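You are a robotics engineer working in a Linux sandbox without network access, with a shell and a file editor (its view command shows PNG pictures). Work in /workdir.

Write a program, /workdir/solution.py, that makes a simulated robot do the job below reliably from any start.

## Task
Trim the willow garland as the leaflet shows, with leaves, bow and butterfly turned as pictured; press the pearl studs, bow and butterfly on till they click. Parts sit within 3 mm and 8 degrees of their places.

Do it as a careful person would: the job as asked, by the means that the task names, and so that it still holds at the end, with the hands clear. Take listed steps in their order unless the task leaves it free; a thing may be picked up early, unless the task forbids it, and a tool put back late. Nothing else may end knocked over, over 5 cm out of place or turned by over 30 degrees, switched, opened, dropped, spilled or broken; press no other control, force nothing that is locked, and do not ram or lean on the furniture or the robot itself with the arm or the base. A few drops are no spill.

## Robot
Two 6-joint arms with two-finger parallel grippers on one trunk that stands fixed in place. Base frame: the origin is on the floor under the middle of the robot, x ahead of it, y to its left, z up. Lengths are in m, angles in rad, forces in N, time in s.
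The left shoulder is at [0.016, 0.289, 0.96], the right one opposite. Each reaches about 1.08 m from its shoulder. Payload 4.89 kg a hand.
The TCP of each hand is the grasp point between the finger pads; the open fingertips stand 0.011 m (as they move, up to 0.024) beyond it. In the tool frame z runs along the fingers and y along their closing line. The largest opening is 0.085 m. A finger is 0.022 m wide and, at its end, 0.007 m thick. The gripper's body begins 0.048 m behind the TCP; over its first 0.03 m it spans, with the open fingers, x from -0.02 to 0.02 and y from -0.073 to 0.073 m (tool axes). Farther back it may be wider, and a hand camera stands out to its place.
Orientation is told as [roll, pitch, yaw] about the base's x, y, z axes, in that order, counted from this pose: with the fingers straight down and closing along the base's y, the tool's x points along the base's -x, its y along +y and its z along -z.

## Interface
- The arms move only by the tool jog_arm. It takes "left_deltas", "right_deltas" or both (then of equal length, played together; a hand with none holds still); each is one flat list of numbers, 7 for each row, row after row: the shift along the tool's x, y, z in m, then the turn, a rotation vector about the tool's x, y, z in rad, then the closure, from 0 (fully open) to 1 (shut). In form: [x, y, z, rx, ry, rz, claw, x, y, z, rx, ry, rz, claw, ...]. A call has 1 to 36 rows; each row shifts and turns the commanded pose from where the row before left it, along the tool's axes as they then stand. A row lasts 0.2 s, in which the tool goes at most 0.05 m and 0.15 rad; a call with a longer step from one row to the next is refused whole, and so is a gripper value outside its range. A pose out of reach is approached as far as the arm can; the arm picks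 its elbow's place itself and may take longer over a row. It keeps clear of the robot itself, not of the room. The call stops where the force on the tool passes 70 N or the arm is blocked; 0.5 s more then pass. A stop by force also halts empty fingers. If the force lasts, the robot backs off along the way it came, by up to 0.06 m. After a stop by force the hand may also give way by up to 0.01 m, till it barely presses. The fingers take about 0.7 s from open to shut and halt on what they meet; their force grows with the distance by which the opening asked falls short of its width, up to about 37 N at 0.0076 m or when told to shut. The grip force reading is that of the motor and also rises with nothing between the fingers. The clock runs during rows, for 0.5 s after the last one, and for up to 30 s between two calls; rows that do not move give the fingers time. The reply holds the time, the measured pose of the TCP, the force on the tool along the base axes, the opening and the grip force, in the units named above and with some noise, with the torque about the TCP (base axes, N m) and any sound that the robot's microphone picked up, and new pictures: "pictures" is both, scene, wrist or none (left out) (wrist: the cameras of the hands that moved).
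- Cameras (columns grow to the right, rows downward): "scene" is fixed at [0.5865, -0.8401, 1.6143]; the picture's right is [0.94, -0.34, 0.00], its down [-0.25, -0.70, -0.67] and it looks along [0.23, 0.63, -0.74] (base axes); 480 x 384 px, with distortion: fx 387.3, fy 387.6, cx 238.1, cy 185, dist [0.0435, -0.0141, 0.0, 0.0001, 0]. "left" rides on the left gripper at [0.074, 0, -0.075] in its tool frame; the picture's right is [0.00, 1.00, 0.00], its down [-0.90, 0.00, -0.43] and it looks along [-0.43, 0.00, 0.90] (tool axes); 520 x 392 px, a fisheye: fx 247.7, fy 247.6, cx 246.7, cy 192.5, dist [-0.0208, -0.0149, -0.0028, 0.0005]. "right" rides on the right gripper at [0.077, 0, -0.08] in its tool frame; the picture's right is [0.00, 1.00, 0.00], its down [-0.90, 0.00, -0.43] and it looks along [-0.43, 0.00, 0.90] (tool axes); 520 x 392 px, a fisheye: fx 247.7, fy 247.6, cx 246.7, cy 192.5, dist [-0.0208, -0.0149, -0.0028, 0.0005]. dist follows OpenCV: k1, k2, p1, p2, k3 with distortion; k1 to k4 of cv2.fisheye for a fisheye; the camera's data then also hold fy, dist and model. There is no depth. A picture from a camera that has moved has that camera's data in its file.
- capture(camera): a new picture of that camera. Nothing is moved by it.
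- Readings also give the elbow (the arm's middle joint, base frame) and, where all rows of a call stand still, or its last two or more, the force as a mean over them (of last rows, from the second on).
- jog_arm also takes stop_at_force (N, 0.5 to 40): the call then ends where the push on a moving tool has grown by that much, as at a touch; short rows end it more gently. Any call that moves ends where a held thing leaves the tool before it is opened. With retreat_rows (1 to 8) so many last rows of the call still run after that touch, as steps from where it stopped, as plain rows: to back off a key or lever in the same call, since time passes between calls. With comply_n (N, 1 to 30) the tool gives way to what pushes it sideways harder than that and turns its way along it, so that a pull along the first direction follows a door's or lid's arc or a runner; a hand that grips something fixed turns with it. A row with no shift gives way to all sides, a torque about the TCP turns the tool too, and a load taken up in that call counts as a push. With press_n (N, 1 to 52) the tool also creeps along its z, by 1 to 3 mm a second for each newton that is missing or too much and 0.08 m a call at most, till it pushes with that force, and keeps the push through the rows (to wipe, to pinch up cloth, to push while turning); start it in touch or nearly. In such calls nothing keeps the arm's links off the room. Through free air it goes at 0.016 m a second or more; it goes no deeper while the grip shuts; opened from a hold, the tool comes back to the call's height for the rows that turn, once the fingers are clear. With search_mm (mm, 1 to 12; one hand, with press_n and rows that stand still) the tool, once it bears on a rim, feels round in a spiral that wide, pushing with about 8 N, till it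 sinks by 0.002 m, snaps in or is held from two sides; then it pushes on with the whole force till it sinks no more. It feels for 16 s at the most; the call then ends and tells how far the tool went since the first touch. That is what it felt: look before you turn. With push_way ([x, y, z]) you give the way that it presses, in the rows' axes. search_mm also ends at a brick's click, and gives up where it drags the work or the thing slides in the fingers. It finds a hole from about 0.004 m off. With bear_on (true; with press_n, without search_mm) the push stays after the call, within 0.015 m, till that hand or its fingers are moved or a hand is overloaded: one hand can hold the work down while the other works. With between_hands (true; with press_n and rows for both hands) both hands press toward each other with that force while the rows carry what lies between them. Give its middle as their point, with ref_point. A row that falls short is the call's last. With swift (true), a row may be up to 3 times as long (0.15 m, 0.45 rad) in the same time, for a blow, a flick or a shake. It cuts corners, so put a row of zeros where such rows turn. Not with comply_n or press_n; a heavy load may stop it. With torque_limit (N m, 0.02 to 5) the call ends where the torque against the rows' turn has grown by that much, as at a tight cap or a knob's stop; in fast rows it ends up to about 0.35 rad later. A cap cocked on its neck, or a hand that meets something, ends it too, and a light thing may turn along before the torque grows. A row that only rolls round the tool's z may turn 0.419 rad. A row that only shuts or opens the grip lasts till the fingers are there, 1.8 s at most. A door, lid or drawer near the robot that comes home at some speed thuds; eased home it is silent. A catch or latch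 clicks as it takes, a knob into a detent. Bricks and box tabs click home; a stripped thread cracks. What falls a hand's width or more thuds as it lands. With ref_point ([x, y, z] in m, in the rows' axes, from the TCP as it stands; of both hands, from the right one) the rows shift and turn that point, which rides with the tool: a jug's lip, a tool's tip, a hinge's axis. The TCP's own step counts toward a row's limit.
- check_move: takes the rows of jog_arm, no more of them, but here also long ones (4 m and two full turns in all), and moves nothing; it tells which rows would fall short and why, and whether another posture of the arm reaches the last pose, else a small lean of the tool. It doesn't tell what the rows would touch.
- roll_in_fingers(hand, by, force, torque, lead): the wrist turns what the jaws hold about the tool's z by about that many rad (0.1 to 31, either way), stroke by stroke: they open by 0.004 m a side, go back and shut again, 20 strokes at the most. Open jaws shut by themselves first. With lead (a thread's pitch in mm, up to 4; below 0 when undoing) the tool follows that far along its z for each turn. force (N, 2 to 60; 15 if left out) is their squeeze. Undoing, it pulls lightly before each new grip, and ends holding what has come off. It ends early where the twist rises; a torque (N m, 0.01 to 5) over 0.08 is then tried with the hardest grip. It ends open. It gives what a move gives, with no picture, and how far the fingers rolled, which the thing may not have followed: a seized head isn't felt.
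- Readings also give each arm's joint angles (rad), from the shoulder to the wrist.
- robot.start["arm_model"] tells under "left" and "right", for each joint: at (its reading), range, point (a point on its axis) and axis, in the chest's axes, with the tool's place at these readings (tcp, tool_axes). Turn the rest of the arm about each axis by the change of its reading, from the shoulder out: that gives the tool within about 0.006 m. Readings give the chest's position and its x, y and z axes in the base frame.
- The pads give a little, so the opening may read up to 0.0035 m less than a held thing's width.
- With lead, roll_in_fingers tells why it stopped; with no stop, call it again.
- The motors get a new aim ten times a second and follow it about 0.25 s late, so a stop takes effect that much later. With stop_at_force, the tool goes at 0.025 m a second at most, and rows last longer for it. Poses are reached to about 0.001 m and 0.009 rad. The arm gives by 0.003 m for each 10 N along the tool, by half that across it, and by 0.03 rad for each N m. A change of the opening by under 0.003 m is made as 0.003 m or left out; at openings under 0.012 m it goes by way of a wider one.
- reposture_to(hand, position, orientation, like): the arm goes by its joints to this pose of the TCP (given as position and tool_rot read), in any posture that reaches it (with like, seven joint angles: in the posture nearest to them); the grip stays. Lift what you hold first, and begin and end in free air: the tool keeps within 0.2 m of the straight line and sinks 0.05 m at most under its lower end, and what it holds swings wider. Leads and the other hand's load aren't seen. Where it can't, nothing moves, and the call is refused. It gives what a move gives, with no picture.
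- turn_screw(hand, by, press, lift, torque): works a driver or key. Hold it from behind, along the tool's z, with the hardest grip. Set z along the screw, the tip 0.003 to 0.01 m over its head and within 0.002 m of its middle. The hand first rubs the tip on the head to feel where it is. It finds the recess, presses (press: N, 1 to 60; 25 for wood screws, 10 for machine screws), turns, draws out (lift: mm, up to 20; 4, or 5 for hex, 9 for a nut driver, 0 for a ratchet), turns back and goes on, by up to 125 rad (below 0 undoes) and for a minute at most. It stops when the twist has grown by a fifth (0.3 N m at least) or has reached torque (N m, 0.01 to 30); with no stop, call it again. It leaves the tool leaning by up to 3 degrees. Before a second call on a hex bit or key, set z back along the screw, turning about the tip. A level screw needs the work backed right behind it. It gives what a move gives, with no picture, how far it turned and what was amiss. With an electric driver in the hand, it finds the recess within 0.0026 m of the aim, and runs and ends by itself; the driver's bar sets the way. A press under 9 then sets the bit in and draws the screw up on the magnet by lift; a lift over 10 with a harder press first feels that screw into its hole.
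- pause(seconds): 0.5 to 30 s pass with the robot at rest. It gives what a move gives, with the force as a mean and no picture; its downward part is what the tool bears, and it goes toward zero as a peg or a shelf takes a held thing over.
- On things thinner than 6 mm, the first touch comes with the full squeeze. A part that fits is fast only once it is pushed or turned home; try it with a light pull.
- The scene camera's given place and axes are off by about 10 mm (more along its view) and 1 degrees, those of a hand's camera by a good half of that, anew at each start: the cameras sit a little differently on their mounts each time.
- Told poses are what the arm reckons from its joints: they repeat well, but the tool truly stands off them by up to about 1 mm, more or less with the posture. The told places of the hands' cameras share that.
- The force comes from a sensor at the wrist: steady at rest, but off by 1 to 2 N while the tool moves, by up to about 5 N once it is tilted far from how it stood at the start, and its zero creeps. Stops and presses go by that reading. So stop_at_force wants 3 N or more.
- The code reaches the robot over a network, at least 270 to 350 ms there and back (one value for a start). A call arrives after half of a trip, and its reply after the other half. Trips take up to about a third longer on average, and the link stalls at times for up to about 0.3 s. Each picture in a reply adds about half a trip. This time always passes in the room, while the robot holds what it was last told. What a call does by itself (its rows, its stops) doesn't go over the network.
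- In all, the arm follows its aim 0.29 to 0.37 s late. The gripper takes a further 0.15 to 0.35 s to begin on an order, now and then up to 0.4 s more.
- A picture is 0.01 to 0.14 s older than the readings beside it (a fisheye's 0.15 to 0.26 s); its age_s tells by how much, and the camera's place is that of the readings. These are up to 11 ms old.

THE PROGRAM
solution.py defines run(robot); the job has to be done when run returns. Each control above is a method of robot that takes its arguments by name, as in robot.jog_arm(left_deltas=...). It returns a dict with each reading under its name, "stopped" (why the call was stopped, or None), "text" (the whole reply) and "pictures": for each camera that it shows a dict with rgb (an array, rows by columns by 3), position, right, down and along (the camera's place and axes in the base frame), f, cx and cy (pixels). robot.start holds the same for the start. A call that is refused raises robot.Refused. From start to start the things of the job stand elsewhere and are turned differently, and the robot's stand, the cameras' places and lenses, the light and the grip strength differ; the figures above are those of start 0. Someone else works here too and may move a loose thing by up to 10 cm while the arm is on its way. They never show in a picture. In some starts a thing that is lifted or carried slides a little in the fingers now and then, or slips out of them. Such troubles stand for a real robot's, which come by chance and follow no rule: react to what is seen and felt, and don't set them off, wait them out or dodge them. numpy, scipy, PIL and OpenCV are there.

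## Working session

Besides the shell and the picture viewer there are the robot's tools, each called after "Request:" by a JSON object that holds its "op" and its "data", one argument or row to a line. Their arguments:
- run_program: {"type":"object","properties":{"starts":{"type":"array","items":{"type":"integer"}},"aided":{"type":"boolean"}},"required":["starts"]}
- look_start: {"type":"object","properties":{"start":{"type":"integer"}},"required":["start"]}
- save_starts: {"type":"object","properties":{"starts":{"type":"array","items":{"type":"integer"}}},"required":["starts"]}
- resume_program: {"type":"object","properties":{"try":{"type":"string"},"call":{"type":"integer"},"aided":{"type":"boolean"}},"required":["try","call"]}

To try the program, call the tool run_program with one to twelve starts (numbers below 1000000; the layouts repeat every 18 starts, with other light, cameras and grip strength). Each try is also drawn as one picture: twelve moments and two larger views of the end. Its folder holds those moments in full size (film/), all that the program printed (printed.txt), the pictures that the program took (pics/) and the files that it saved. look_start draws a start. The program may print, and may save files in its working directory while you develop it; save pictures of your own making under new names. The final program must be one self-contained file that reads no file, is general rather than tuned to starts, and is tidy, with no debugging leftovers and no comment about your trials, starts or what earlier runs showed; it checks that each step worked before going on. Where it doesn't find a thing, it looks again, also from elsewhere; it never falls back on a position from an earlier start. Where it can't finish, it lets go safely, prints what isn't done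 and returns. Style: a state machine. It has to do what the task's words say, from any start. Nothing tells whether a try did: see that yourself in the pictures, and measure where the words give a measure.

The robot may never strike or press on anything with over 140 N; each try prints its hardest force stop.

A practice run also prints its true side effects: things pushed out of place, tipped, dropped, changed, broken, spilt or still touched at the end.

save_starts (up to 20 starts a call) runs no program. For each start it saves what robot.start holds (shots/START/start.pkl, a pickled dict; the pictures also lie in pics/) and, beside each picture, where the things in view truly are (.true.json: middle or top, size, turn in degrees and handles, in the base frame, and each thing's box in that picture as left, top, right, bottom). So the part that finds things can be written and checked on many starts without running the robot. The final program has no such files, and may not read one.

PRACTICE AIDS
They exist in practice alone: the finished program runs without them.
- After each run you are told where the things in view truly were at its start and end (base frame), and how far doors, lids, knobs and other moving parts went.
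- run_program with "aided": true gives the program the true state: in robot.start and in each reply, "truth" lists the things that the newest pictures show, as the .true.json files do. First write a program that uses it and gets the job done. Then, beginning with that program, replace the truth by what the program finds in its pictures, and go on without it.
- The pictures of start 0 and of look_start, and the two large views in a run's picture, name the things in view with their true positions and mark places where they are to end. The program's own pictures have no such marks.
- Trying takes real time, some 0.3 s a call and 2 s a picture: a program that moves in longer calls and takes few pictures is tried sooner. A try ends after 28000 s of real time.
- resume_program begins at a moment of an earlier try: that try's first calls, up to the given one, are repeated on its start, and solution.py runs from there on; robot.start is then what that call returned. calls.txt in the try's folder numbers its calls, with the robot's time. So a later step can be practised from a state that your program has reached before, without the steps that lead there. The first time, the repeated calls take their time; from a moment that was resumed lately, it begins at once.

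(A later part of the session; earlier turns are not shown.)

```bash
cd /workdir; ls; ls src dev runs; wc -l src/*.py; cat src/a_geom.py src/b_fit.py
```

```text
dev
pics
runs
shots
solution.py
src
start0
v
dev:
cal_1.pkl
cal_7.pkl
e1.py
e2.py
e3.py
e4.py
e5.py
e6.py
geo.py
geo2.py
geo3.py
kin.py
lib.py
mont.py
mount0_left.pkl
mount0_right.pkl
mv.py
showlog.py
t1.py
t10.py
t11.py
t12.py
t13.py
t2.py
t3.py
t4.py
t5.py
t6.py
t7.py
t8.py
t9.py
x.py

runs:
002_start0
003_start0
004_start0
005_start0
006_start0
007_start1
007_start12
007_start13
007_start15
007_start2
007_start3
007_start4
007_start5
007_start6
007_start7
007_start8
007_start9

src:
a_geom.py
b_fit.py
c_things.py
d_arm.py
e_see.py
  190 src/a_geom.py
  226 src/b_fit.py
   88 src/c_things.py
  151 src/d_arm.py
  210 src/e_see.py
  865 total
import dataclasses
import functools
import itertools
import math
from dataclasses import dataclass

import cv2
import numpy as np
from scipy.optimize import least_squares
from scipy.spatial.transform import Rotation

MM = 0.001
UP = np.array([0.0, 0.0, 1.0])
FINGERS_DOWN = np.diag([-1.0, 1.0, -1.0])


# ---------------------------------------------------------------- geometry

def turn(vector):
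    """The rotation matrix of a rotation vector."""
    return cv2.Rodrigues(np.asarray(vector, float))[0]


def turn_vector(matrix):
    return Rotation.from_matrix(matrix).as_rotvec()


def wrap(angle, period=2 * math.pi):
    return (angle + period / 2) % period - period / 2


def heading(angle):
    return np.array([math.cos(angle), math.sin(angle), 0.0])


def length(vector):
    return float(np.linalg.norm(vector))


def unit(vector):
    return vector / np.linalg.norm(vector, axis=-1, keepdims=True)


@dataclass
class Pose:
    """A frame: its origin p and its axes, the columns of R."""
    p: np.ndarray
    R: np.ndarray

    @staticmethod
    def flat(p, yaw=0.0):
        return Pose(np.array(p, float), turn(UP * yaw))

    def __matmul__(self, other):
        return Pose(self.p + self.R @ other.p, self.R @ other.R)

    def inverse(self):
        return Pose(-self.R.T @ self.p, self.R.T)

    def place(self, points):
        return np.asarray(points, float) @ self.R.T + self.p

    def local(self, points):
        return (np.asarray(points, float) - self.p) @ self.R

    def shifted(self, shift):
        return Pose(self.p + shift, self.R)

    def moved(self, twist):
        """Shifted by twist[:3] and turned about its own origin by twist[3:]."""
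        return Pose(self.p + twist[:3], turn(twist[3:]) @ self.R)

    def twist_to(self, other):
        return np.r_[other.p - self.p, turn_vector(other.R @ self.R.T)]

    @property
    def yaw(self):
        return math.atan2(self.R[1, 0] - self.R[0, 1], self.R[0, 0] + self.R[1, 1])

    @property
    def lean(self):
        return math.acos(min(1.0, max(-1.0, self.R[2, 2])))


# ---------------------------------------------------------------- cameras

class Lens:
    """Maps between pixels and rays in a camera's own axes."""

    def __init__(self, picture):
        self.focal = np.array([picture["f"], picture.get("fy", picture["f"])], float)
        self.middle = np.array([picture["cx"], picture["cy"]], float)
        self.fisheye = picture.get("model") == "fisheye"
        self.dist = np.r_[picture.get("dist", []), np.zeros(5)]
        self.height, self.width = picture["rgb"].shape[:2]
        self.widest = 1.08 if self.fisheye else 0.9
        grid = np.dstack(np.meshgrid(np.arange(self.width), np.arange(self.height)))
        self.rays = self.ray(grid).astype(np.float32)
        self.usable = self.rays[..., 2] > math.cos(self.widest)

    def radius(self, angle):
        k = self.dist
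        if self.fisheye:
            s = angle * angle
            return angle * (1 + s * (k[0] + s * (k[1] + s * (k[2] + s * k[3]))))
        s = np.tan(angle) ** 2
        return np.tan(angle) * (1 + s * (k[0] + s * (k[1] + s * k[4])))

    def ray(self, pixels):
        offset = (pixels - self.middle) / self.focal
        radius = np.maximum(np.linalg.norm(offset, axis=-1, keepdims=True), 1e-9)
        angles = np.linspace(0.0, 1.3, 1000)
        angle = np.interp(radius, self.radius(angles), angles)
        return np.concatenate([offset * np.sin(angle) / radius, np.cos(angle)], axis=-1)

    def project(self, points):
        across = np.maximum(np.hypot(points[..., 0], points[..., 1]), 1e-12)
        angle = np.minimum(np.arctan2(across, points[..., 2]), 1.3)
        return self.middle + self.focal * points[..., :2] * (self.radius(angle) / across)[..., None]

    def shows(self, points, border=0):
        u, v = np.moveaxis(self.project(points), -1, 0)
        return ((unit(points)[..., 2] > math.cos(self.widest - border / self.focal[0]))
                & (u > border) & (u < self.width - 1 - border)
                & (v > border) & (v < self.height - 1 - border))


def white_balance(rgb):
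    """The gains that take out the colour cast which a picture's greys show."""
    pixels = np.asarray(rgb, np.float32)[::4, ::4, :3].reshape(-1, 3)
    low, high = pixels.min(axis=1), pixels.max(axis=1)
    greys = pixels[(high - low < 0.22 * high) & (low > 50) & (high < 245)]
    cast = np.median(greys / greys[:, 1:2], axis=0) if len(greys) > 200 else np.ones(3)
    return (np.array([0.99, 1.0, 1.03]) / cast).astype(np.float32)


class View:
    """A picture with its camera's place; mount corrects the place that the robot tells."""

    def __init__(self, picture, lens, mount=None, gains=1.0):
        self.rgb = np.asarray(picture["rgb"], np.float32)[..., :3] * gains
        self.lens = lens
        axes = np.array([picture["right"], picture["down"], picture["along"]], float).T
        self.told = Pose(np.array(picture["position"], float), Rotation.from_matrix(axes).as_matrix())
        self.camera = self.told @ mount if mount else self.told
        self.hidden = ~lens.usable
        self.tints = {}

    def project(self, points):
        return self.lens.project(self.camera.local(points))

    def meet(self, pixels, height):
        """Where the pixels' rays meet a level plane."""
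        rays = self.lens.ray(np.asarray(pixels, float)) @ self.camera.R.T
        return self.camera.p + rays * (height - self.camera.p[2]) / np.minimum(rays[..., 2:], -1e-3)

    def shows(self, points, border=0):
        """Which points are in the picture with nothing known in front of them."""
        local = self.camera.local(points)
        u, v = np.moveaxis(np.round(self.lens.project(local)).astype(int), -1, 0)
        return self.lens.shows(local, border) & ~self.hidden[v % self.lens.height, u % self.lens.width]

    def hide(self, bodies, margin):
        """Marks the pixels that some convex bodies cover, each given by its corners."""
        mask = np.zeros(self.hidden.shape, np.uint8)
        for corners in bodies:
            cv2.fillConvexPoly(mask, cv2.convexHull(np.round(self.project(corners)).astype(np.int32)), 1)
        self.hidden = self.hidden | (cv2.dilate(mask, np.ones((2 * margin + 1,) * 2, np.uint8)) > 0)

    def tinted(self, tint):
        if tint not in self.tints:
            self.tints[tint] = tint(self.rgb)
        return self.tints[tint]


def hue_tint(hue, spread, least):
    """A function that tells from 0 to 1 how far each pixel has a hue (degrees) and a least saturation."""
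    def tint(rgb):
        h, s, v = cv2.split(cv2.cvtColor(rgb, cv2.COLOR_RGB2HSV))
        return (np.clip(3 - 3 * np.abs(wrap(h - hue, 360)) / spread, 0, 1)
                * np.clip((s - least) / 0.1, 0, 1) * np.clip((v - 20) / 20, 0, 1))
    return tint


def white_tint(rgb):
    return np.log(rgb.min(axis=2) + 40) / 0.35


def true_colour(rgb):
    return rgb


# ---------------------------------------------------------------- shape models

class Outline:
    """A flat figure, as a table of signed distances in mm; figures are functions of x and y."""
    HALF, STEP = 60.0, 0.25

    def __init__(self, *figures):
        axis = np.arange(-self.HALF, self.HALF + self.STEP, self.STEP, dtype=np.float32)
        x, y = np.meshgrid(axis, axis)
        self.table = np.min([figure(x, y) for figure in figures], axis=0).astype(np.float32)
        self.radius = float(np.hypot(x, y)[self.table < self.STEP].max())

    def __call__(self, x, y):
        return cv2.remap(self.table, (x + self.HALF) / self.STEP, (y + self.HALF) / self.STEP,
                         cv2.INTER_LINEAR, borderMode=cv2.BORDER_REPLICATE)


def disc(radius, out=0.0, degrees=0.0):
    cx, cy, _ = out * heading(math.radians(degrees))
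    return lambda x, y: np.hypot(x - cx, y - cy) - radius


def rosette(count, radius, out, degrees=0.0):
    return [disc(radius, out, degrees + 360 * k / count) for k in range(count)]


def polygon(corners, degrees=0.0):
    corners = np.array(corners, float) @ turn(UP * math.radians(degrees))[:2, :2].T

    def distance(x, y):
        nearest, inside = np.full(x.shape, np.inf), np.zeros(x.shape, bool)
        for (ax, ay), (bx, by) in zip(corners, np.roll(corners, 1, axis=0)):
            ex, ey, px, py = bx - ax, by - ay, x - ax, y - ay
            along = np.clip((px * ex + py * ey) / (ex * ex + ey * ey), 0, 1)
            nearest = np.minimum(nearest, np.hypot(px - along * ex, py - along * ey))
            inside ^= ((ay > y) != (by > y)) & ((px * ey - py * ex) * ey < 0)
        return np.where(inside, -nearest, nearest)
    return distance


def wings(*circles):
    """The hull of some circles (x, y, radius) and its mirror image in the x axis."""
    rim = np.array([np.array([x, y]) + radius * heading(k * math.pi / 16)[:2]
                    for x, y, radius in circles for k in range(32)], np.float32)
    hull = cv2.convexHull(rim)[:, 0]
    return [polygon(hull), polygon(hull * [1, -1])]


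def mirrored(half):
    """The corners of a figure that is symmetric about the x axis, from those on one side."""
    return list(half) + [(x, -y) for x, y in reversed(half) if y]


@dataclass
class Layer:
    """An upright prism from low to high (mm), with named faces; a number as outline is a circle's radius."""
    outline: object
    low: float
    high: float
    top: str
    side: str = None

    @property
    def radius(self):
        return self.outline.radius if isinstance(self.outline, Outline) else self.outline

    def distances(self, eye, run_x, run_y):
        """How far each ray passes outside the whole prism, and outside its top face."""
        def at(z):
            return eye[0] + run_x * (z - eye[2]), eye[1] + run_y * (z - eye[2])

        if isinstance(self.outline, Outline):
            count = 1 + math.ceil((self.high - self.low) / 1.3)
            cuts = [self.outline(*at(z)) for z in np.linspace(self.high, self.low, count).tolist()]
            return np.min(cuts, axis=0), cuts[0]
        closest = eye[2] - (eye[0] * run_x + eye[1] * run_y) / (run_x ** 2 + run_y ** 2 + 1e-9)
        return (np.hypot(*at(np.clip(closest, self.low, self.high))) - self.outline,
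                np.hypot(*at(self.high)) - self.outline)


class Model:
    """A thing as a stack of layers, lowest first; colours gives each face's, the ground's first."""

    def __init__(self, *layers, tint=true_colour, **colours):
        self.layers, self.tint, self.colours = layers, tint, colours
        self.faces = list(colours)
        self.shades = tint(np.array([list(colours.values())], np.float32))[0]
        self.height = max(layer.high for layer in layers) * MM
        self.radius = max(layer.radius for layer in layers) * MM
        self.hull = MM * np.array([layer.radius * heading(k * math.pi / 8) + z * UP
                                   for layer in layers for z in (layer.low, layer.high) for k in range(16)])

    def cover(self, camera, rays, focal):
        """For each face, the share of each pixel that it covers; camera is in the thing's frame."""
        rays = rays @ camera.R.T.astype(np.float32)
        steep = np.copysign(np.maximum(np.abs(rays[..., 2]), 0.02), rays[..., 2])
        run_x, run_y = rays[..., 0] / steep, rays[..., 1] / steep
        eye = (camera.p / MM).tolist()
        pixel = 1.25 * length(eye) / focal
        shares = np.zeros((len(self.faces),) + rays.shape[:2], np.float32)
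        shares[0] = 1.0
        for layer in self.layers:
            whole, top = (np.clip(0.5 - d / pixel, 0, 1) for d in layer.distances(eye, run_x, run_y))
            shares *= 1 - whole
            shares[self.faces.index(layer.top)] += top
            shares[self.faces.index(layer.side or layer.top)] += whole - top
        return shares


# ---------------------------------------------------------------- fitting a model to pictures

def blurred(image, sigma):
    return cv2.GaussianBlur(image, (0, 0), sigma, borderType=cv2.BORDER_REPLICATE)


class Patch:
    """The pixels round a thing in one view, compared with a drawing of its model."""

    def __init__(self, view, model, pose, blur):
        self.view, self.model = view, model
        corners = view.project(pose.place(model.hull))
        size = np.array([view.lens.width, view.lens.height])
        margin = 7 + 3 * blur
        u0, v0 = np.clip(corners.min(axis=0) - margin, 0, size - 8).astype(int)
        u1, v1 = np.clip(corners.max(axis=0) + margin, [u0 + 8, v0 + 8], size).astype(int)
        self.window = (slice(v0, v1), slice(u0, u1))
        self.rays = view.lens.rays[self.window]
        self.seen = (~view.hidden[self.window]).astype(np.float32)
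        self.rgb = blurred(view.rgb[self.window], blur) if blur else view.rgb[self.window]
        self.softness = math.hypot(0.65, blur)
        self.reach = 3.0 + 2.0 * blur
        self.trust = self.seen

    def draw(self, pose):
        shares = self.model.cover(pose.inverse() @ self.view.camera, self.rays, float(self.view.lens.focal[0]))
        return np.array([blurred(share, self.softness) for share in shares])

    def paint(self, shares):
        """Each face's colour at each pixel, taken from where the face shows nearby."""
        colours = []
        for share in shares:
            weight = share ** 6 * self.trust
            sums = np.dstack([self.rgb * weight[..., None], weight])
            sums = (blurred(sums, self.reach) + 0.01 * cv2.blur(sums, (31, 31))
                    + 0.002 * sums.mean(axis=(0, 1)))
            colours.append(sums[..., :3] / (sums[..., 3:] + 1e-12))
        colours = np.array(colours)
        for _ in range(2):
            miss = self.rgb - np.einsum("kvu,kvuc->vuc", shares, colours)
            for share, colour in zip(shares, colours):
                weight = share * self.trust
                sums = blurred(np.dstack([miss * weight[..., None], weight]), 1.5 * self.reach)
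                colour += sums[..., :3] / (sums[..., 3:] + 0.01)
        return colours

    def equations(self, pose, twists):
        """The normal equations for a step along the twists."""
        shares = self.draw(pose)
        colours = self.paint(shares)
        self.shares, self.drawn = shares, np.einsum("kvu,kvuc->vuc", shares, colours)
        miss = self.rgb - self.drawn
        slopes = np.array([np.einsum("kvu,kvuc->vuc", self.draw(pose.moved(twist)) - shares, colours)
                           for twist in twists]).reshape(len(twists), -1)
        edges = (shares.max(axis=0) < 0.95) * self.seen
        size = np.square(miss).sum(axis=2)
        self.noise = max(float(np.median(size[edges > 0])) if edges.any() else 0.0, 12.0)
        self.trust = self.seen / (1 + size / (8 * self.noise))
        weighted = slopes * np.repeat(self.trust.ravel(), 3) / self.noise
        return weighted @ slopes.T, weighted @ miss.ravel()

    def likeness(self, pose):
        """The correlation of the picture's tint with the model's, on the thing and just round it."""
        shares = self.draw(pose)
        near = (cv2.dilate(1 - shares[0], np.ones((9, 9), np.uint8)) > 0.5) & (self.seen > 0)
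        if near.sum() < 30:
            return 0.0
        drawn = np.tensordot(shares, self.model.shades, (0, 0))[near]
        seen = self.view.tinted(self.model.tint)[self.window][near]
        drawn, seen = (drawn - drawn.mean(axis=0)).ravel(), (seen - seen.mean(axis=0)).ravel()
        return float(drawn @ seen / (length(drawn) * length(seen) + 1e-6))


SHIFT, TURN = 0.1 * MM, 0.004
AXES = np.diag([SHIFT] * 3 + [TURN] * 3)


def fit(views, model, pose, twists, slack=None, blurs=(2.0, 0.0)):
    """Moves pose along the twists till the model matches the views.

    slack tells for each twist, in multiples of it, how far the start pose may be off.
    Returns the pose and the last patches.
    """
    twists = np.array(twists)
    stiffness = np.diag(1 / np.square(np.full(len(twists), 100.0) if slack is None else np.array(slack, float)))
    gone = np.zeros(len(twists))
    for blur in blurs:
        patches = [Patch(view, model, pose.moved(gone @ twists), blur) for view in views]
        for _ in range(10):
            terms = [patch.equations(pose.moved(gone @ twists), twists) for patch in patches]
            normal = 0.05 * sum(term[0] for term in terms) + stiffness
            step = np.linalg.solve(normal, 0.05 * sum(term[1] for term in terms) - stiffness @ gone)
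            step *= min(1.3, (8 + 8 * blur) / max(np.abs(step).max(), 1e-9))
            gone += step
            if np.abs(step).max() < 0.15 + 0.4 * blur:
                break
    return pose.moved(gone @ twists), patches


def across_sight(view, point):
    """Two twists that shift a point across the camera's line of sight."""
    sight = unit(point - view.camera.p)
    first = unit(np.cross(sight, view.camera.R[:, 1]))
    return [np.r_[SHIFT * way, 0, 0, 0] for way in (first, np.cross(sight, first))]


def seek(view, model, pose, reach):
    """Slides a drawing of the thing up to reach pixels about; returns the best likeness and pose."""
    patch = Patch(view, model, pose, 0.0)
    drawing = np.tensordot(patch.draw(pose), model.shades, (0, 0))
    rows, columns = patch.window
    padded = cv2.copyMakeBorder(view.tinted(model.tint), *[reach] * 4, cv2.BORDER_REPLICATE)
    field = padded[rows.start:rows.stop + 2 * reach, columns.start:columns.stop + 2 * reach]
    _, likeness, _, best = cv2.minMaxLoc(cv2.matchTemplate(field, drawing, cv2.TM_CCOEFF_NORMED))
    return likeness, Pose(view.meet(view.project(pose.p) + best - reach, pose.p[2]), pose.R)
```

```bash
cd /workdir; cat src/c_things.py src/d_arm.py
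```

```text
# ---------------------------------------------------------------- the kit (sizes in mm)

def flower_model(tint, edge, petal, wall, heart):
    return Model(Layer(Outline(disc(17), *rosette(6, 9, 17)), 0, 6.4, "petal", "edge"),
                 Layer(Outline(disc(11.7), *rosette(6, 6.3, 11.7, 30)), 6.4, 10, "heart", "wall"),
                 Layer(3.2, 10, 10, "hole"), tint=tint,
                 ground=MAT, edge=edge, petal=petal, wall=wall, heart=heart, hole=np.multiply(edge, 0.5))


def stub_model(radius, rim, top):
    return Model(Layer(12, -6.5, 0, "disc", "rim"), Layer(radius, 0, 8.3, "tip", "shaft"),
                 ground=WILLOW, rim=rim, disc=top, shaft=(136, 101, 62), tip=(205, 171, 126))


MAT, WILLOW = (140, 142, 147), (106, 90, 78)
ORANGE, TEAL = hue_tint(21, 14, 0.52), hue_tint(182, 30, 0.3)
PEG = Model(Layer(12, -6.5, 0, "disc", "rim"), Layer(3, 0, 21.3, "tip", "shaft"),
            Layer(2.2, 21.3, 29, "tip", "shaft"),
            ground=WILLOW, rim=(111, 81, 50), disc=(192, 155, 110), shaft=(136, 101, 62), tip=(205, 171, 126))
ORANGE_SEAT = stub_model(3.9, (173, 84, 34), (229, 123, 58))
TEAL_SEAT = stub_model(5.0, (29, 97, 90), (50, 139, 138))

BLADE = polygon(mirrored([(0, 0), (5, 5.5), (10, 10.3), (14.5, 12.75), (19.5, 13.8), (25, 12.8), (31, 9.8),
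                          (37, 5.2), (43, 0)]))
LEAF_MODEL = Model(Layer(Outline(lambda x, y: BLADE(abs(x), y)), 0, 4.6, "blade", "edge"),
                   Layer(10, 0, 10.8, "hub", "wall"), Layer(3.3, 10.8, 10.8, "hole"), tint=hue_tint(115, 36, 0.22),
                   ground=MAT, edge=(40, 63, 34), blade=(92, 150, 81), wall=(48, 81, 40), hub=(98, 160, 88),
                   hole=(15, 37, 11))
FRILL_MODEL = Model(Layer(Outline(disc(32.5), *rosette(18, 5.5, 32.5)), 0, 3.7, "lace", "edge"),
                    Layer(Outline(*rosette(18, 1.92, 32.95), *rosette(18, 2.09, 26.96, 10),
                                  *rosette(18, 1.54, 20.46)), 3.7, 3.7, "eye"),
                    Layer(10, 3.7, 10.6, "hub", "wall"), Layer(3.2, 10.6, 10.6, "eye"), tint=white_tint,
                    ground=MAT, edge=(98, 96, 96), lace=(215, 210, 207), eye=(55, 52, 49), wall=(141, 138, 136),
                    hub=(220, 213, 209))
PEARL_MODEL = Model(Layer(7.45, 0, 11.3, "dome", "wall"), Layer(6.95, 11.3, 14.2, "dome", "brow"),
                    Layer(4.64, 14.2, 16.5, "dome"), Layer(2.2, 16.5, 17.9, "dome"), tint=white_tint,
                    ground=MAT, wall=(135, 130, 125), brow=(175, 170, 165), dome=(225, 220, 212))
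BUTTERFLY_MODEL = Model(
    Layer(Outline(*wings((13.08, 19.97, 9.07), (-1.08, 6, 0), (3.89, 6, 0)),
                  *wings((-13.95, 14.91, 6.61), (-0.99, 6, 0), (-4.27, 5, 0))), 0.6, 7.6, "wing", "edge"),
    Layer(Outline(*wings((14.11, 20.93, 4.15)), *wings((-13.94, 14.91, 3.12))), 7.9, 7.9, "spot"),
    Layer(7.9, 0, 18.2, "body", "wall"), Layer(5.2, 18.2, 21, "body"), tint=ORANGE,
    ground=MAT, edge=(91, 45, 23), wing=(212, 121, 69), spot=(241, 233, 229), wall=(45, 32, 28), body=(74, 64, 60))
BOW_MODEL = Model(
    Layer(Outline(*[polygon(mirrored([(5, 3.3), (33.6, 5.58), (28.67, 0)]), way) for way in (28.4, -28.4)]),
          0, 4.45, "tail", "edge"),
    Layer(Outline(*wings((2.82, 8, 0), (-1.69, 8, 0), (4.21, 27.63, 5.99), (-7.18, 27.48, 7.25))),
          0, 10.4, "loop", "edge"),
    Layer(9.9, 0, 17, "knot", "wall"), Layer(7, 17, 20.1, "knot"), tint=TEAL,
    ground=MAT, edge=(16, 54, 55), tail=(42, 103, 108), loop=(41, 131, 138), wall=(20, 70, 71), knot=(40, 125, 131))


@dataclass(eq=False)
class Kind:
    """A kind of part, and how the pads take it (m and rad)."""
    name: str
    model: Model
    period: float              # the turn after which it looks the same; 0 if it is round
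    width: float               # between the pads
    grip_height: float         # of the fingertips over its base
    keyed: bool = False        # the pads have to close along its y axis
    contact: float = 0.0       # how far beside its axis the pads bear
    snaps: bool = False


def flower(colour, tint, *shades):
    return Kind(colour + " flower", flower_model(tint, *shades), math.pi / 3, 47.2 * MM, 1.2 * MM, True, 8.5 * MM)


LEAF = Kind("leaf pair", LEAF_MODEL, math.pi, 21 * MM, 1.2 * MM, keyed=True)
FRILL = Kind("lace frill", FRILL_MODEL, math.pi / 9, 19 * MM, 4.7 * MM)
PURPLE = flower("purple", hue_tint(264, 36, 0.14), (62, 46, 88), (115, 88, 165), (90, 72, 120), (172, 148, 212))
YELLOW = flower("yellow", hue_tint(49, 14, 0.34), (100, 76, 26), (220, 178, 54), (135, 105, 28), (250, 232, 132))
PINK = flower("pink", hue_tint(336, 30, 0.12), (108, 55, 72), (212, 115, 150), (158, 92, 116), (240, 182, 206))
PEARL = Kind("pearl stud", PEARL_MODEL, 0.0, 15 * MM, 3 * MM, snaps=True)
BUTTERFLY = Kind("butterfly", BUTTERFLY_MODEL, 2 * math.pi, 16 * MM, 9 * MM, snaps=True)
BOW = Kind("bow", BOW_MODEL, 2 * math.pi, 20 * MM, 11.5 * MM, snaps=True)
KINDS = (LEAF, FRILL, PURPLE, YELLOW, PINK, BUTTERFLY, BOW, PEARL)

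# The leaflet's steps, as parts by seat. Seats count anticlockwise from the orange one, and
# each part ends with its x axis pointing out from the ring's middle.
STEPS = ({1: LEAF, 3: LEAF, 5: LEAF, 7: LEAF},
         {2: FRILL, 6: FRILL},
         {1: PURPLE, 2: YELLOW, 3: PINK, 5: PINK, 6: YELLOW, 7: PURPLE},
         {seat: PEARL for seat in (1, 2, 3, 5, 6, 7)},
         {0: BUTTERFLY, 4: BOW})


# ---------------------------------------------------------------- the arms

FULLY_OPEN = 0.085
WRIST_TO_TCP, WRIST_AHEAD, WRIST_ASIDE = 0.242, 0.1, 0.134
LONGEST_STRETCH, WIDEST_ROLL = 0.81, 2.88


def finger_reach(opening):
    """How far the fingertips stand beyond the TCP."""
    return MM * float(np.interp(opening / MM, [0, 20, 40, 60, 85], [23.8, 24, 22.6, 18.7, 10.9]))


def hand_blocks(opening):
    """The pads, their backs, the linkages and the body, each as eight corners in the tool frame."""
    gap, tip = opening / 2 / MM, finger_reach(opening) / MM
    wide = 45 + gap / 1.5
    ends = (((11, gap, gap + 7, tip), (11, gap, gap + 7, tip - 37.5)),
            ((7.5, gap + 7, gap + 14, tip - 6), (7.5, gap + 7, gap + 14, tip - 37.5)),
            ((13.5, gap, min(gap + 40, wide), tip - 37), (20, 5, wide, -48)),
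            ((20, 0, wide, -48), (35, 0, wide, -78)))
    return [MM * np.array([[x, side * y, z] for half, inner, outer, z in block
                           for x in (-half, half) for y in (inner, outer)])
            for block in ends for side in (1, -1)]


def attitude(yaw, tilt=0.0):
    """Tool axes: at yaw 0 the camera is on the robot's side; tilt swings the fingertips away from it."""
    return turn(UP * yaw) @ turn([0.0, -tilt, 0.0]) @ FINGERS_DOWN


class Arm:
    """One arm with its hand camera; aim is the pose that it was last told to take."""

    def __init__(self, robot, name):
        self.robot, self.name = robot, name
        self.side = 1 if name == "left" else -1
        self.base = np.add(robot.start["chest position"], robot.start["arm_model"][name]["point"][0])
        self.note(robot.start)
        self.aim = self.tool
        self.asked = FULLY_OPEN
        picture = robot.start["pictures"][name]
        self.lens = Lens(picture)
        self.bracket = self.tool.inverse() @ View(picture, self.lens).told
        self.mount, self.gains = Pose.flat([0, 0, 0]), None

    def note(self, reply):
        angles = reply[self.name + "_tool_rot"]
        self.tool = Pose(np.array(reply[self.name + "_position"], float),
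                         Rotation.from_euler("xyz", angles).as_matrix() @ FINGERS_DOWN)
        self.opening = reply[self.name + "_gripper_width"]
        self.force = np.array(reply.get(self.name + "_mean force", reply[self.name + "_ft_force"]), float)
        self.reply = reply

    def posture(self, pose):
        """The heading of the arm's plane, the wrist's roll against it and the arm's stretch at a pose."""
        wrist = pose.p - WRIST_TO_TCP * pose.R[:, 2] - self.base
        bearing = math.atan2(wrist[1], wrist[0]) + self.side * math.asin(
            min(1.0, WRIST_ASIDE / length(wrist[:2])))
        across = heading(bearing + math.pi / 2)
        ahead = unit(np.cross(pose.R[:, 2], across))
        roll = math.atan2(-ahead @ pose.R[:, 1], -ahead @ pose.R[:, 0])
        joint = wrist - WRIST_AHEAD * ahead
        return bearing, roll, length(joint - across * (across @ joint))

    def reaches(self, pose):
        _, roll, stretch = self.posture(pose)
        return abs(roll) < WIDEST_ROLL and stretch < LONGEST_STRETCH

    def within_reach(self, pose):
        """The pose, drawn towards the arm's base as far as needed."""
        inward = unit((self.base - pose.p) * [1, 1, 0])
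        for _ in range(60):
            if self.posture(pose)[2] < LONGEST_STRETCH:
                break
            pose = pose.shifted(5 * MM * inward)
        return pose

    def route(self, goal, height):
        """Poses that lead up to a safe height, across and down to the goal, within the wrist's range."""
        start, end = (Pose(np.r_[pose.p[:2], max(pose.p[2], height)], pose.R) for pose in (self.aim, goal))
        swing = sum(self.posture(end)[:2]) - sum(self.posture(start)[:2])
        rest = Pose(start.p, turn(UP * swing) @ start.R).twist_to(end)
        count = max(1, math.ceil(max(length(rest[:3]) / 0.045, (abs(swing) + length(rest[3:])) / 0.135)))
        across = [Pose(start.p, turn(UP * swing * share) @ start.R).moved(rest * share)
                  for share in np.arange(count + 1) / count]
        return [self.within_reach(pose) for pose in across[:-1]] + [end, goal]

    def rows(self, goals, step):
        rows, here = [], self.aim
        for goal in goals:
            twist = here.twist_to(goal)
            count = math.ceil(max(length(twist[:3]) / step, length(twist[3:]) / 0.14) - 1e-6)
            for _ in range(count):
                there = here.moved(twist / count)
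                change = here.inverse() @ there
                rows.append([*change.p, *turn_vector(change.R)])
                here = there
        return rows

    def play(self, rows, **options):
        claw = 1.0 - self.asked / FULLY_OPEN
        flat = [float(number) for row in rows for number in (*row, claw)]
        self.note(self.robot.jog_arm(**{self.name + "_deltas": flat}, **options))
        for row in rows:
            self.aim = self.aim @ Pose(np.array(row[:3]), turn(row[3:]))
        arrived = not self.reply["stopped"] and length(self.aim.p - self.tool.p) < 3 * MM
        if not arrived or "press_n" in options:
            self.aim = self.tool
        return arrived

    def move(self, *goals, step=0.047, still=0, **options):
        """Goes through the goals, then stands still for some rows; tells whether it got there."""
        rows = self.rows(goals, step)
        rows += [[0.0] * 6] * (still if rows else max(still, 1))
        while len(rows) > 36:
            if not self.play(rows[:30]):
                return False
            rows = rows[30:]
        return self.play(rows, **options)

    def feel(self, goal, force=4.0):
        """Goes straight to the goal, or till it touches something; tells whether the way was free."""
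        start = self.aim
        if self.move(goal, stop_at_force=force):
            return True
        way = unit(goal.p - start.p)
        self.aim = Pose(start.p + way * (way @ (self.tool.p - start.p)), goal.R)
        return False

    def grip(self, opening):
        self.asked = min(max(opening, 0.0), FULLY_OPEN)
        self.move(still=2)

    def look(self, *goals, step=0.047):
        """Goes through the goals and returns the hand camera's view from the last."""
        self.move(*goals, step=step, still=3, pictures="wrist")
        picture = self.reply["pictures"][self.name]
        if self.gains is None:
            self.gains = white_balance(picture["rgb"])
        view = View(picture, self.lens, self.mount, self.gains)
        view.tool = self.aim = view.told @ self.bracket.inverse()
        view.hide([view.tool.place(block) for block in hand_blocks(self.opening)], 2)
        return view

    def aimed_at(self, point, yaw, tilt, distance, aside=0.0):
        """The pose from which the camera sees a point at a distance, aside (rad) from its axis."""
        R = attitude(yaw, tilt)
        sight = self.bracket.R @ [0.0, math.sin(aside), math.cos(aside)]
        return self.within_reach(Pose(point - R @ (self.bracket.p + distance * sight), R))
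```

```bash
cd /workdir; cat src/e_see.py; cat dev/lib.py; cat dev/t11.py
```

```text
# ---------------------------------------------------------------- the ring

RING_RADIUS, SEAT_HEIGHT = 0.1048, 0.034


def seat_on(ring, seat):
    """A seat's frame: on top of its disc, with x pointing out from the ring's middle."""
    angle = seat * math.pi / 4
    return ring @ Pose.flat(RING_RADIUS * heading(angle), angle)


@functools.cache
def seat_model(seat, stack):
    """What shows best of a seat with these parts on it, in the seat's frame."""
    if not stack:
        return {0: ORANGE_SEAT, 4: TEAL_SEAT}.get(seat, PEG)
    layers, colours, base = [], {"ground": WILLOW}, 0.0
    for kind in stack:
        if kind is not PEARL:
            layers, colours = [], {"ground": WILLOW}
        for layer in kind.model.layers:
            names = [face and kind.name + face for face in (layer.top, layer.side)]
            layers.append(Layer(layer.outline, base + layer.low, base + layer.high, *names))
        colours.update({kind.name + face: kind.model.colours[face] for face in kind.model.faces[1:]})
        base += kind.model.height / MM
    if not stack[-1].snaps:
        layers += [dataclasses.replace(layer, low=max(layer.low, base)) for layer in PEG.layers[1:]]
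        colours.update({face: PEG.colours[face] for face in ("shaft", "tip")})
    return Model(*layers, **colours)


def blob_middles(evidence):
    mask = cv2.morphologyEx((evidence > 0.5).astype(np.uint8), cv2.MORPH_OPEN, np.ones((3, 3), np.uint8))
    _, _, stats, middles = cv2.connectedComponentsWithStats(mask)
    return middles[1:][stats[1:, cv2.CC_STAT_AREA] > 25]


class Garland:
    """The ring and the parts that are on it."""

    def __init__(self):
        self.pose = None
        self.stacks = [()] * 8

    @property
    def table(self):
        return self.pose.p[2] - SEAT_HEIGHT

    def place_on(self, seat, level=None):
        """Where a part belongs that goes on this seat next, or at a level of its stack."""
        return seat_on(self.pose, seat).shifted(UP * sum(kind.model.height for kind in self.stacks[seat][:level]))

    def sightings(self, view, ring, reach, exact=True):
        """The pixels of the seats that show in a view near where they should, by seat."""
        found = {}
        for seat, stack in enumerate(self.stacks):
            model, pose = seat_model(seat, stack), seat_on(ring, seat)
            core = pose.place([[x, y, z] for x in (-0.009, 0.009) for y in (-0.009, 0.009)
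                               for z in (0.0, model.height)])
            if not view.shows(core, 4).all() or unit(view.camera.p - pose.p)[2] < 0.5:
                continue
            likeness, pose = seek(view, model, pose, reach)
            if likeness < 0.4:
                continue
            if exact:
                twists = across_sight(view, pose.p) + ([AXES[5]] if stack else [])
                pose, _ = fit([view], model, pose, twists, blurs=(1.0, 0.0))
            found[seat] = view.project(pose.p)
        return found

    def discover(self, view):
        """The ring's pose from a view of its orange and teal seats, or None."""
        best, most = None, 4
        for orange, teal in itertools.product(*[blob_middles(view.tinted(tint) * ~view.hidden)
                                                for tint in (ORANGE, TEAL)]):
            ends = view.meet([orange, teal], view.camera.p[2] - 1.0) - view.camera.p
            drop = 2 * RING_RADIUS / max(length(ends[0] - ends[1]), 1e-6)
            ring = Pose.flat(view.camera.p + drop * ends.mean(axis=0), math.atan2(*(ends[0] - ends[1])[1::-1]))
            expected, slack = (self.pose.p[2], 0.035) if self.pose else (view.camera.p[2] - 0.3, 0.17)
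            if abs(ring.p[2] - expected) > slack:
                continue
            found = self.sightings(view, ring, 12, exact=False)
            ring, agreed = self.matched(view, ring, found, 2.5, axes=(0, 1, 2, 5))
            if len(agreed) > most:
                best, most = ring, len(agreed)
        return best

    @staticmethod
    def matched(view, ring, found, tolerance, favourite=None, axes=(0, 1, 5)):
        """The ring shifted and turned to fit the sightings, and the seats that agree with it."""
        if len(found) < 2:
            return ring, []
        seats = list(found)
        weights = np.array([[2.0 if seat == favourite else 1.0] for seat in seats])

        def moved(x):
            return ring.moved(x @ np.eye(6)[list(axes)])

        def misses(x):
            return view.project([seat_on(moved(x), seat).p for seat in seats]) - [found[seat] for seat in seats]

        x = np.zeros(len(axes))
        for scale in (3.0, 0.7):
            x = least_squares(lambda x: (weights * misses(x)).ravel(), x, loss="cauchy", f_scale=scale,
                              x_scale=MM).x
        return moved(x), [seat for seat, miss in zip(seats, misses(x)) if length(miss) < tolerance]

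    def follow(self, view, favourite=None):
        """Measures the ring anew near where it was; tells whether the view showed it."""
        for reach in (12, 32):
            found = self.sightings(view, self.pose, reach)
            ring, agreed = self.matched(view, self.pose, found, 1.6, favourite)
            if len(agreed) >= max(3, 0.6 * len(found)):
                self.pose = ring
                return True
        return False


def adjusted(views, sightings, mount, ring):
    """The camera's mount and the ring's pose that best explain the seats' pixels, and the misses left."""
    pixels = np.array([pixel for found in sightings for pixel in found.values()])

    def unpack(x):
        return Pose(x[:3], turn(x[3:6])), ring.moved(np.array([*x[6:9], 0, 0, x[9]]))

    def misses(x):
        new_mount, new_ring = unpack(x)
        seats = np.array([seat_on(new_ring, seat).p for seat in range(8)])
        return np.concatenate([view.lens.project((view.told @ new_mount).local(seats[list(found)]))
                               for view, found in zip(views, sightings)]) - pixels

    x = np.r_[mount.p, turn_vector(mount.R), np.zeros(4)]
    for scale in (4.0, 0.5):
        x = least_squares(lambda x: np.r_[misses(x).ravel(), 10 * x[:6]], x, loss="cauchy", f_scale=scale,
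                          x_scale=MM).x
    return *unpack(x), np.linalg.norm(misses(x), axis=1)


def calibrated(garland, views):
    """A hand camera's true mount and the ring's pose from views all round it; None if they disagree."""
    mount, ring, sightings = Pose.flat([0, 0, 0]), garland.pose, []
    for view in views:
        view.camera = view.told @ mount
        start = garland.discover(view) or ring
        sightings.append(garland.sightings(view, start, 10 if start is not ring else 28, exact=False))
        if sum(map(len, sightings)) >= 4:
            mount, ring, _ = adjusted(views, sightings, mount, ring)
    for view in views:
        view.camera = view.told @ mount
    sightings = [garland.sightings(view, ring, 4) for view in views]
    if min(map(len, sightings)) < 3:
        return None
    mount, ring, misses = adjusted(views, sightings, mount, ring)
    return (mount, ring) if np.percentile(misses, 80) < 1.0 else None


# ---------------------------------------------------------------- loose parts

@dataclass(eq=False)
class Part:
    kind: Kind
    pose: Pose


class Plan:
    """A view redrawn from straight above, as if everything lay at one height."""
    STEP = 1.5 * MM

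    def __init__(self, view, height):
        reach = 1.3 * (view.camera.p[2] - height)
        axis = np.arange(-reach, reach, self.STEP)
        x, y = np.meshgrid(view.camera.p[0] + axis, view.camera.p[1] + axis)
        self.points = np.dstack([x, y, np.full(x.shape, height)])
        self.pixels = view.project(self.points).astype(np.float32)
        self.shown = view.shows(self.points, 3) & (np.hypot(*np.meshgrid(axis, axis)) < reach)

    def redraw(self, image):
        return cv2.remap(image, self.pixels, None, cv2.INTER_LINEAR, borderMode=cv2.BORDER_REPLICATE)

    def spots(self, evidence, radius):
        """The places where a patch of about that radius stands out."""
        evidence, size = self.redraw(evidence), round(2.2 * radius / self.STEP) | 1
        evidence = cv2.blur(evidence, (3, 3))
        evidence = cv2.morphologyEx(evidence, cv2.MORPH_TOPHAT, np.ones((size, size), np.uint8)) * self.shown
        evidence = cv2.blur(cv2.blur(np.minimum(evidence, 1), (size // 2 | 1,) * 2), (size // 2 | 1,) * 2)
        peaks = (evidence == cv2.dilate(evidence, np.ones((size, size), np.uint8))) & (evidence > 0.14)
        return self.points[peaks & self.shown]


def measured(views, kind, pose, axes=(0, 1, 5)):
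    """A part's pose fitted along some axes, and how like it the poorest view is."""
    axes = [axis for axis in axes if kind.period or axis != 5]
    pose, patches = fit(views, kind.model, pose, AXES[axes], blurs=(1.2, 0.0))
    return pose, min(patch.likeness(pose) for patch in patches)


def recognised(view, kind, point, slack):
    """The upright part of that kind that a view shows within slack of a point, or None."""
    reach = math.ceil(slack * view.lens.focal[0] / length(point - view.camera.p))
    count = max(1, math.ceil(kind.period / 0.3), 2 * (kind.period > 0))
    likeness, pose = max((seek(view, kind.model, Pose.flat(point, kind.period * k / count), reach)
                          for k in range(count)), key=lambda found: found[0])
    if likeness < 0.5:
        return None
    pose, likeness = measured([view], kind, pose)
    outline = pose.place(kind.model.hull * [0.6, 0.6, 1])
    recognised.likeness = likeness
    return pose if likeness > 0.5 and view.shows(outline).mean() > 0.85 else None
import sys,pickle,json,time,glob,os
sys.path.insert(0,"/workdir/dev")
for _f in sorted(glob.glob('/workdir/src/*.py')): exec(compile(open(_f).read(),_f,'exec'))
np.set_printoptions(precision=3,suppress=True,linewidth=170)
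_L={}
def lens_of(p):
    k=(p['f'],p['cx'],p['cy'])
    if k not in _L: _L[k]=Lens(p)
    return _L[k]
def loadpic(path):
    p=json.load(open(path[:-4]+'.json')); p['rgb']=cv2.imread(path)[:,:,::-1].copy(); return p
def mkview(p,mount=None):
    if isinstance(p,str): p=loadpic(p)
    return View(p,lens_of(p),mount)
def tile(ims,cols,size=None):
    if size: ims=[cv2.resize(i,None,fx=size/max(i.shape[:2]),fy=size/max(i.shape[:2]),interpolation=cv2.INTER_CUBIC) for i in ims]
    H=max(i.shape[0] for i in ims); W=max(i.shape[1] for i in ims)
    ims=[np.pad(i,((0,H-i.shape[0]),(0,W-i.shape[1]),(0,0))) for i in ims]
    while len(ims)%cols: ims.append(np.zeros_like(ims[0]))
    return np.vstack([np.hstack(ims[i:i+cols]) for i in range(0,len(ims),cols)])
def u8(im): return np.clip(im,0,255).astype(np.uint8)
def save(name,im): cv2.imwrite('/workdir/v/'+name+'.png',u8(im)[:,:,::-1])
def triple(p): return [u8(p.rgb),u8(p.drawn),u8(128+2*(p.rgb-p.drawn)*p.seen[...,None])]
def mount0(hand):
    x=pickle.load(open(f'/workdir/dev/mount0_{hand}.pkl','rb')); return Pose(x[:3],turn(x[3:6]))
def rect(v,pose,half=0.05,res=0.000125,grid=True):
    a=np.arange(-half,half,res); X,Y=np.meshgrid(a,-a)
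    uv=v.project(pose.place(np.dstack([X,Y,0*X]))).astype(np.float32)
    im=u8(cv2.remap(v.rgb,uv[...,0],uv[...,1],cv2.INTER_CUBIC))
    if grid:
        for g in np.arange(-4,5)*0.01:
            k=int(round((g+half)/res))
            if 0<=k<len(a): im[k,::4]=255*(g==0); im[::4,k]=255*(g==0)
    return im
def loadrun(d,cal=None):
    out=[]; L=pickle.load(open(d+'/log.pkl','rb')); n=int(d.split('start')[1])
    class R: start=pickle.load(open(f'/workdir/shots/{n}/start.pkl','rb'))
    A={h:Arm(R,h) for h in ('left','right')}
    G={h:white_balance([e for e in L if e['hand']==h and e['tag']=='ring'][0]['pic']['rgb']) for h in A}
    for e in L:
        h=e['hand']; v=View(e['pic'],A[h].lens,Pose(*cal[n,h][:2]) if cal else None,G[h]); v.tool=v.told@A[h].bracket.inverse()
        v.hide([v.tool.place(b) for b in hand_blocks(0.085)],2 if cal else 0); v.tag=e['tag']; v.hand=h; out.append(v)
    return out
def truth(n): return json.load(open(f'/workdir/shots/{n%18}/pics/000_scene.true.json'))['things']
exec(open('/workdir/dev/lib.py').read())
res={}
for n in map(int,sys.argv[1:]):
    V=loadrun(f'runs/007_start{n}'); T=[t for t in truth(n) if 'ring' in t['name']][0]
    g=Garland(); t0=time.time(); D=[g.discover(v) for v in V]; print("".join(".x"[d is not None] for d in D),max(length(d.p[:2]-T["centre"][:2]) for d in D if d)); g.pose=next(d for d in D if d); t1=time.time()
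    if g.pose is None: print(n,'no ring'); continue
    print(n,'first',(g.pose.p-[*T['centre'][:2],0.774])*1000,'%.1fs'%(t1-t0))
    for h in ('right','left'):
        vs=[v for v in V if v.tag=='ring' and v.hand==h]; t0=time.time()
        r=calibrated(g,vs)
        if r is None: print('  failed',h); continue
        m,ring=r; res[n,h]=(m.p,m.R,ring.p,ring.R); t1=time.time()
        S=[g.sightings(v,ring,4) for v in vs]; _,_,e=adjusted(vs,S,m,ring)
        sub=[]
        for idx in ((0,1,2,4,6,7),(0,2,3,4,5,6),(1,3,4,5,7)):
            m2,r2,_=adjusted([vs[i] for i in idx],[S[i] for i in idx],m,ring); sub.append(np.round((r2.p-ring.p)[2]*1000,2))
        print('  ',h,'mount',np.round(m.p*1000,1),np.round(turn_vector(m.R)*1000,1),'ring',np.round((ring.p-[*T['centre'][:2],0.774])*1000,2),'yaw %.2f'%(math.degrees(ring.yaw)-T['yaw']-90),'n',len(e),'miss',np.round(np.percentile(e,[50,80,100]),2),'%.1fs'%(t1-t0),np.array(sub))
pickle.dump(res,open('dev/cal_%s.pkl'%sys.argv[1],'wb'))
```

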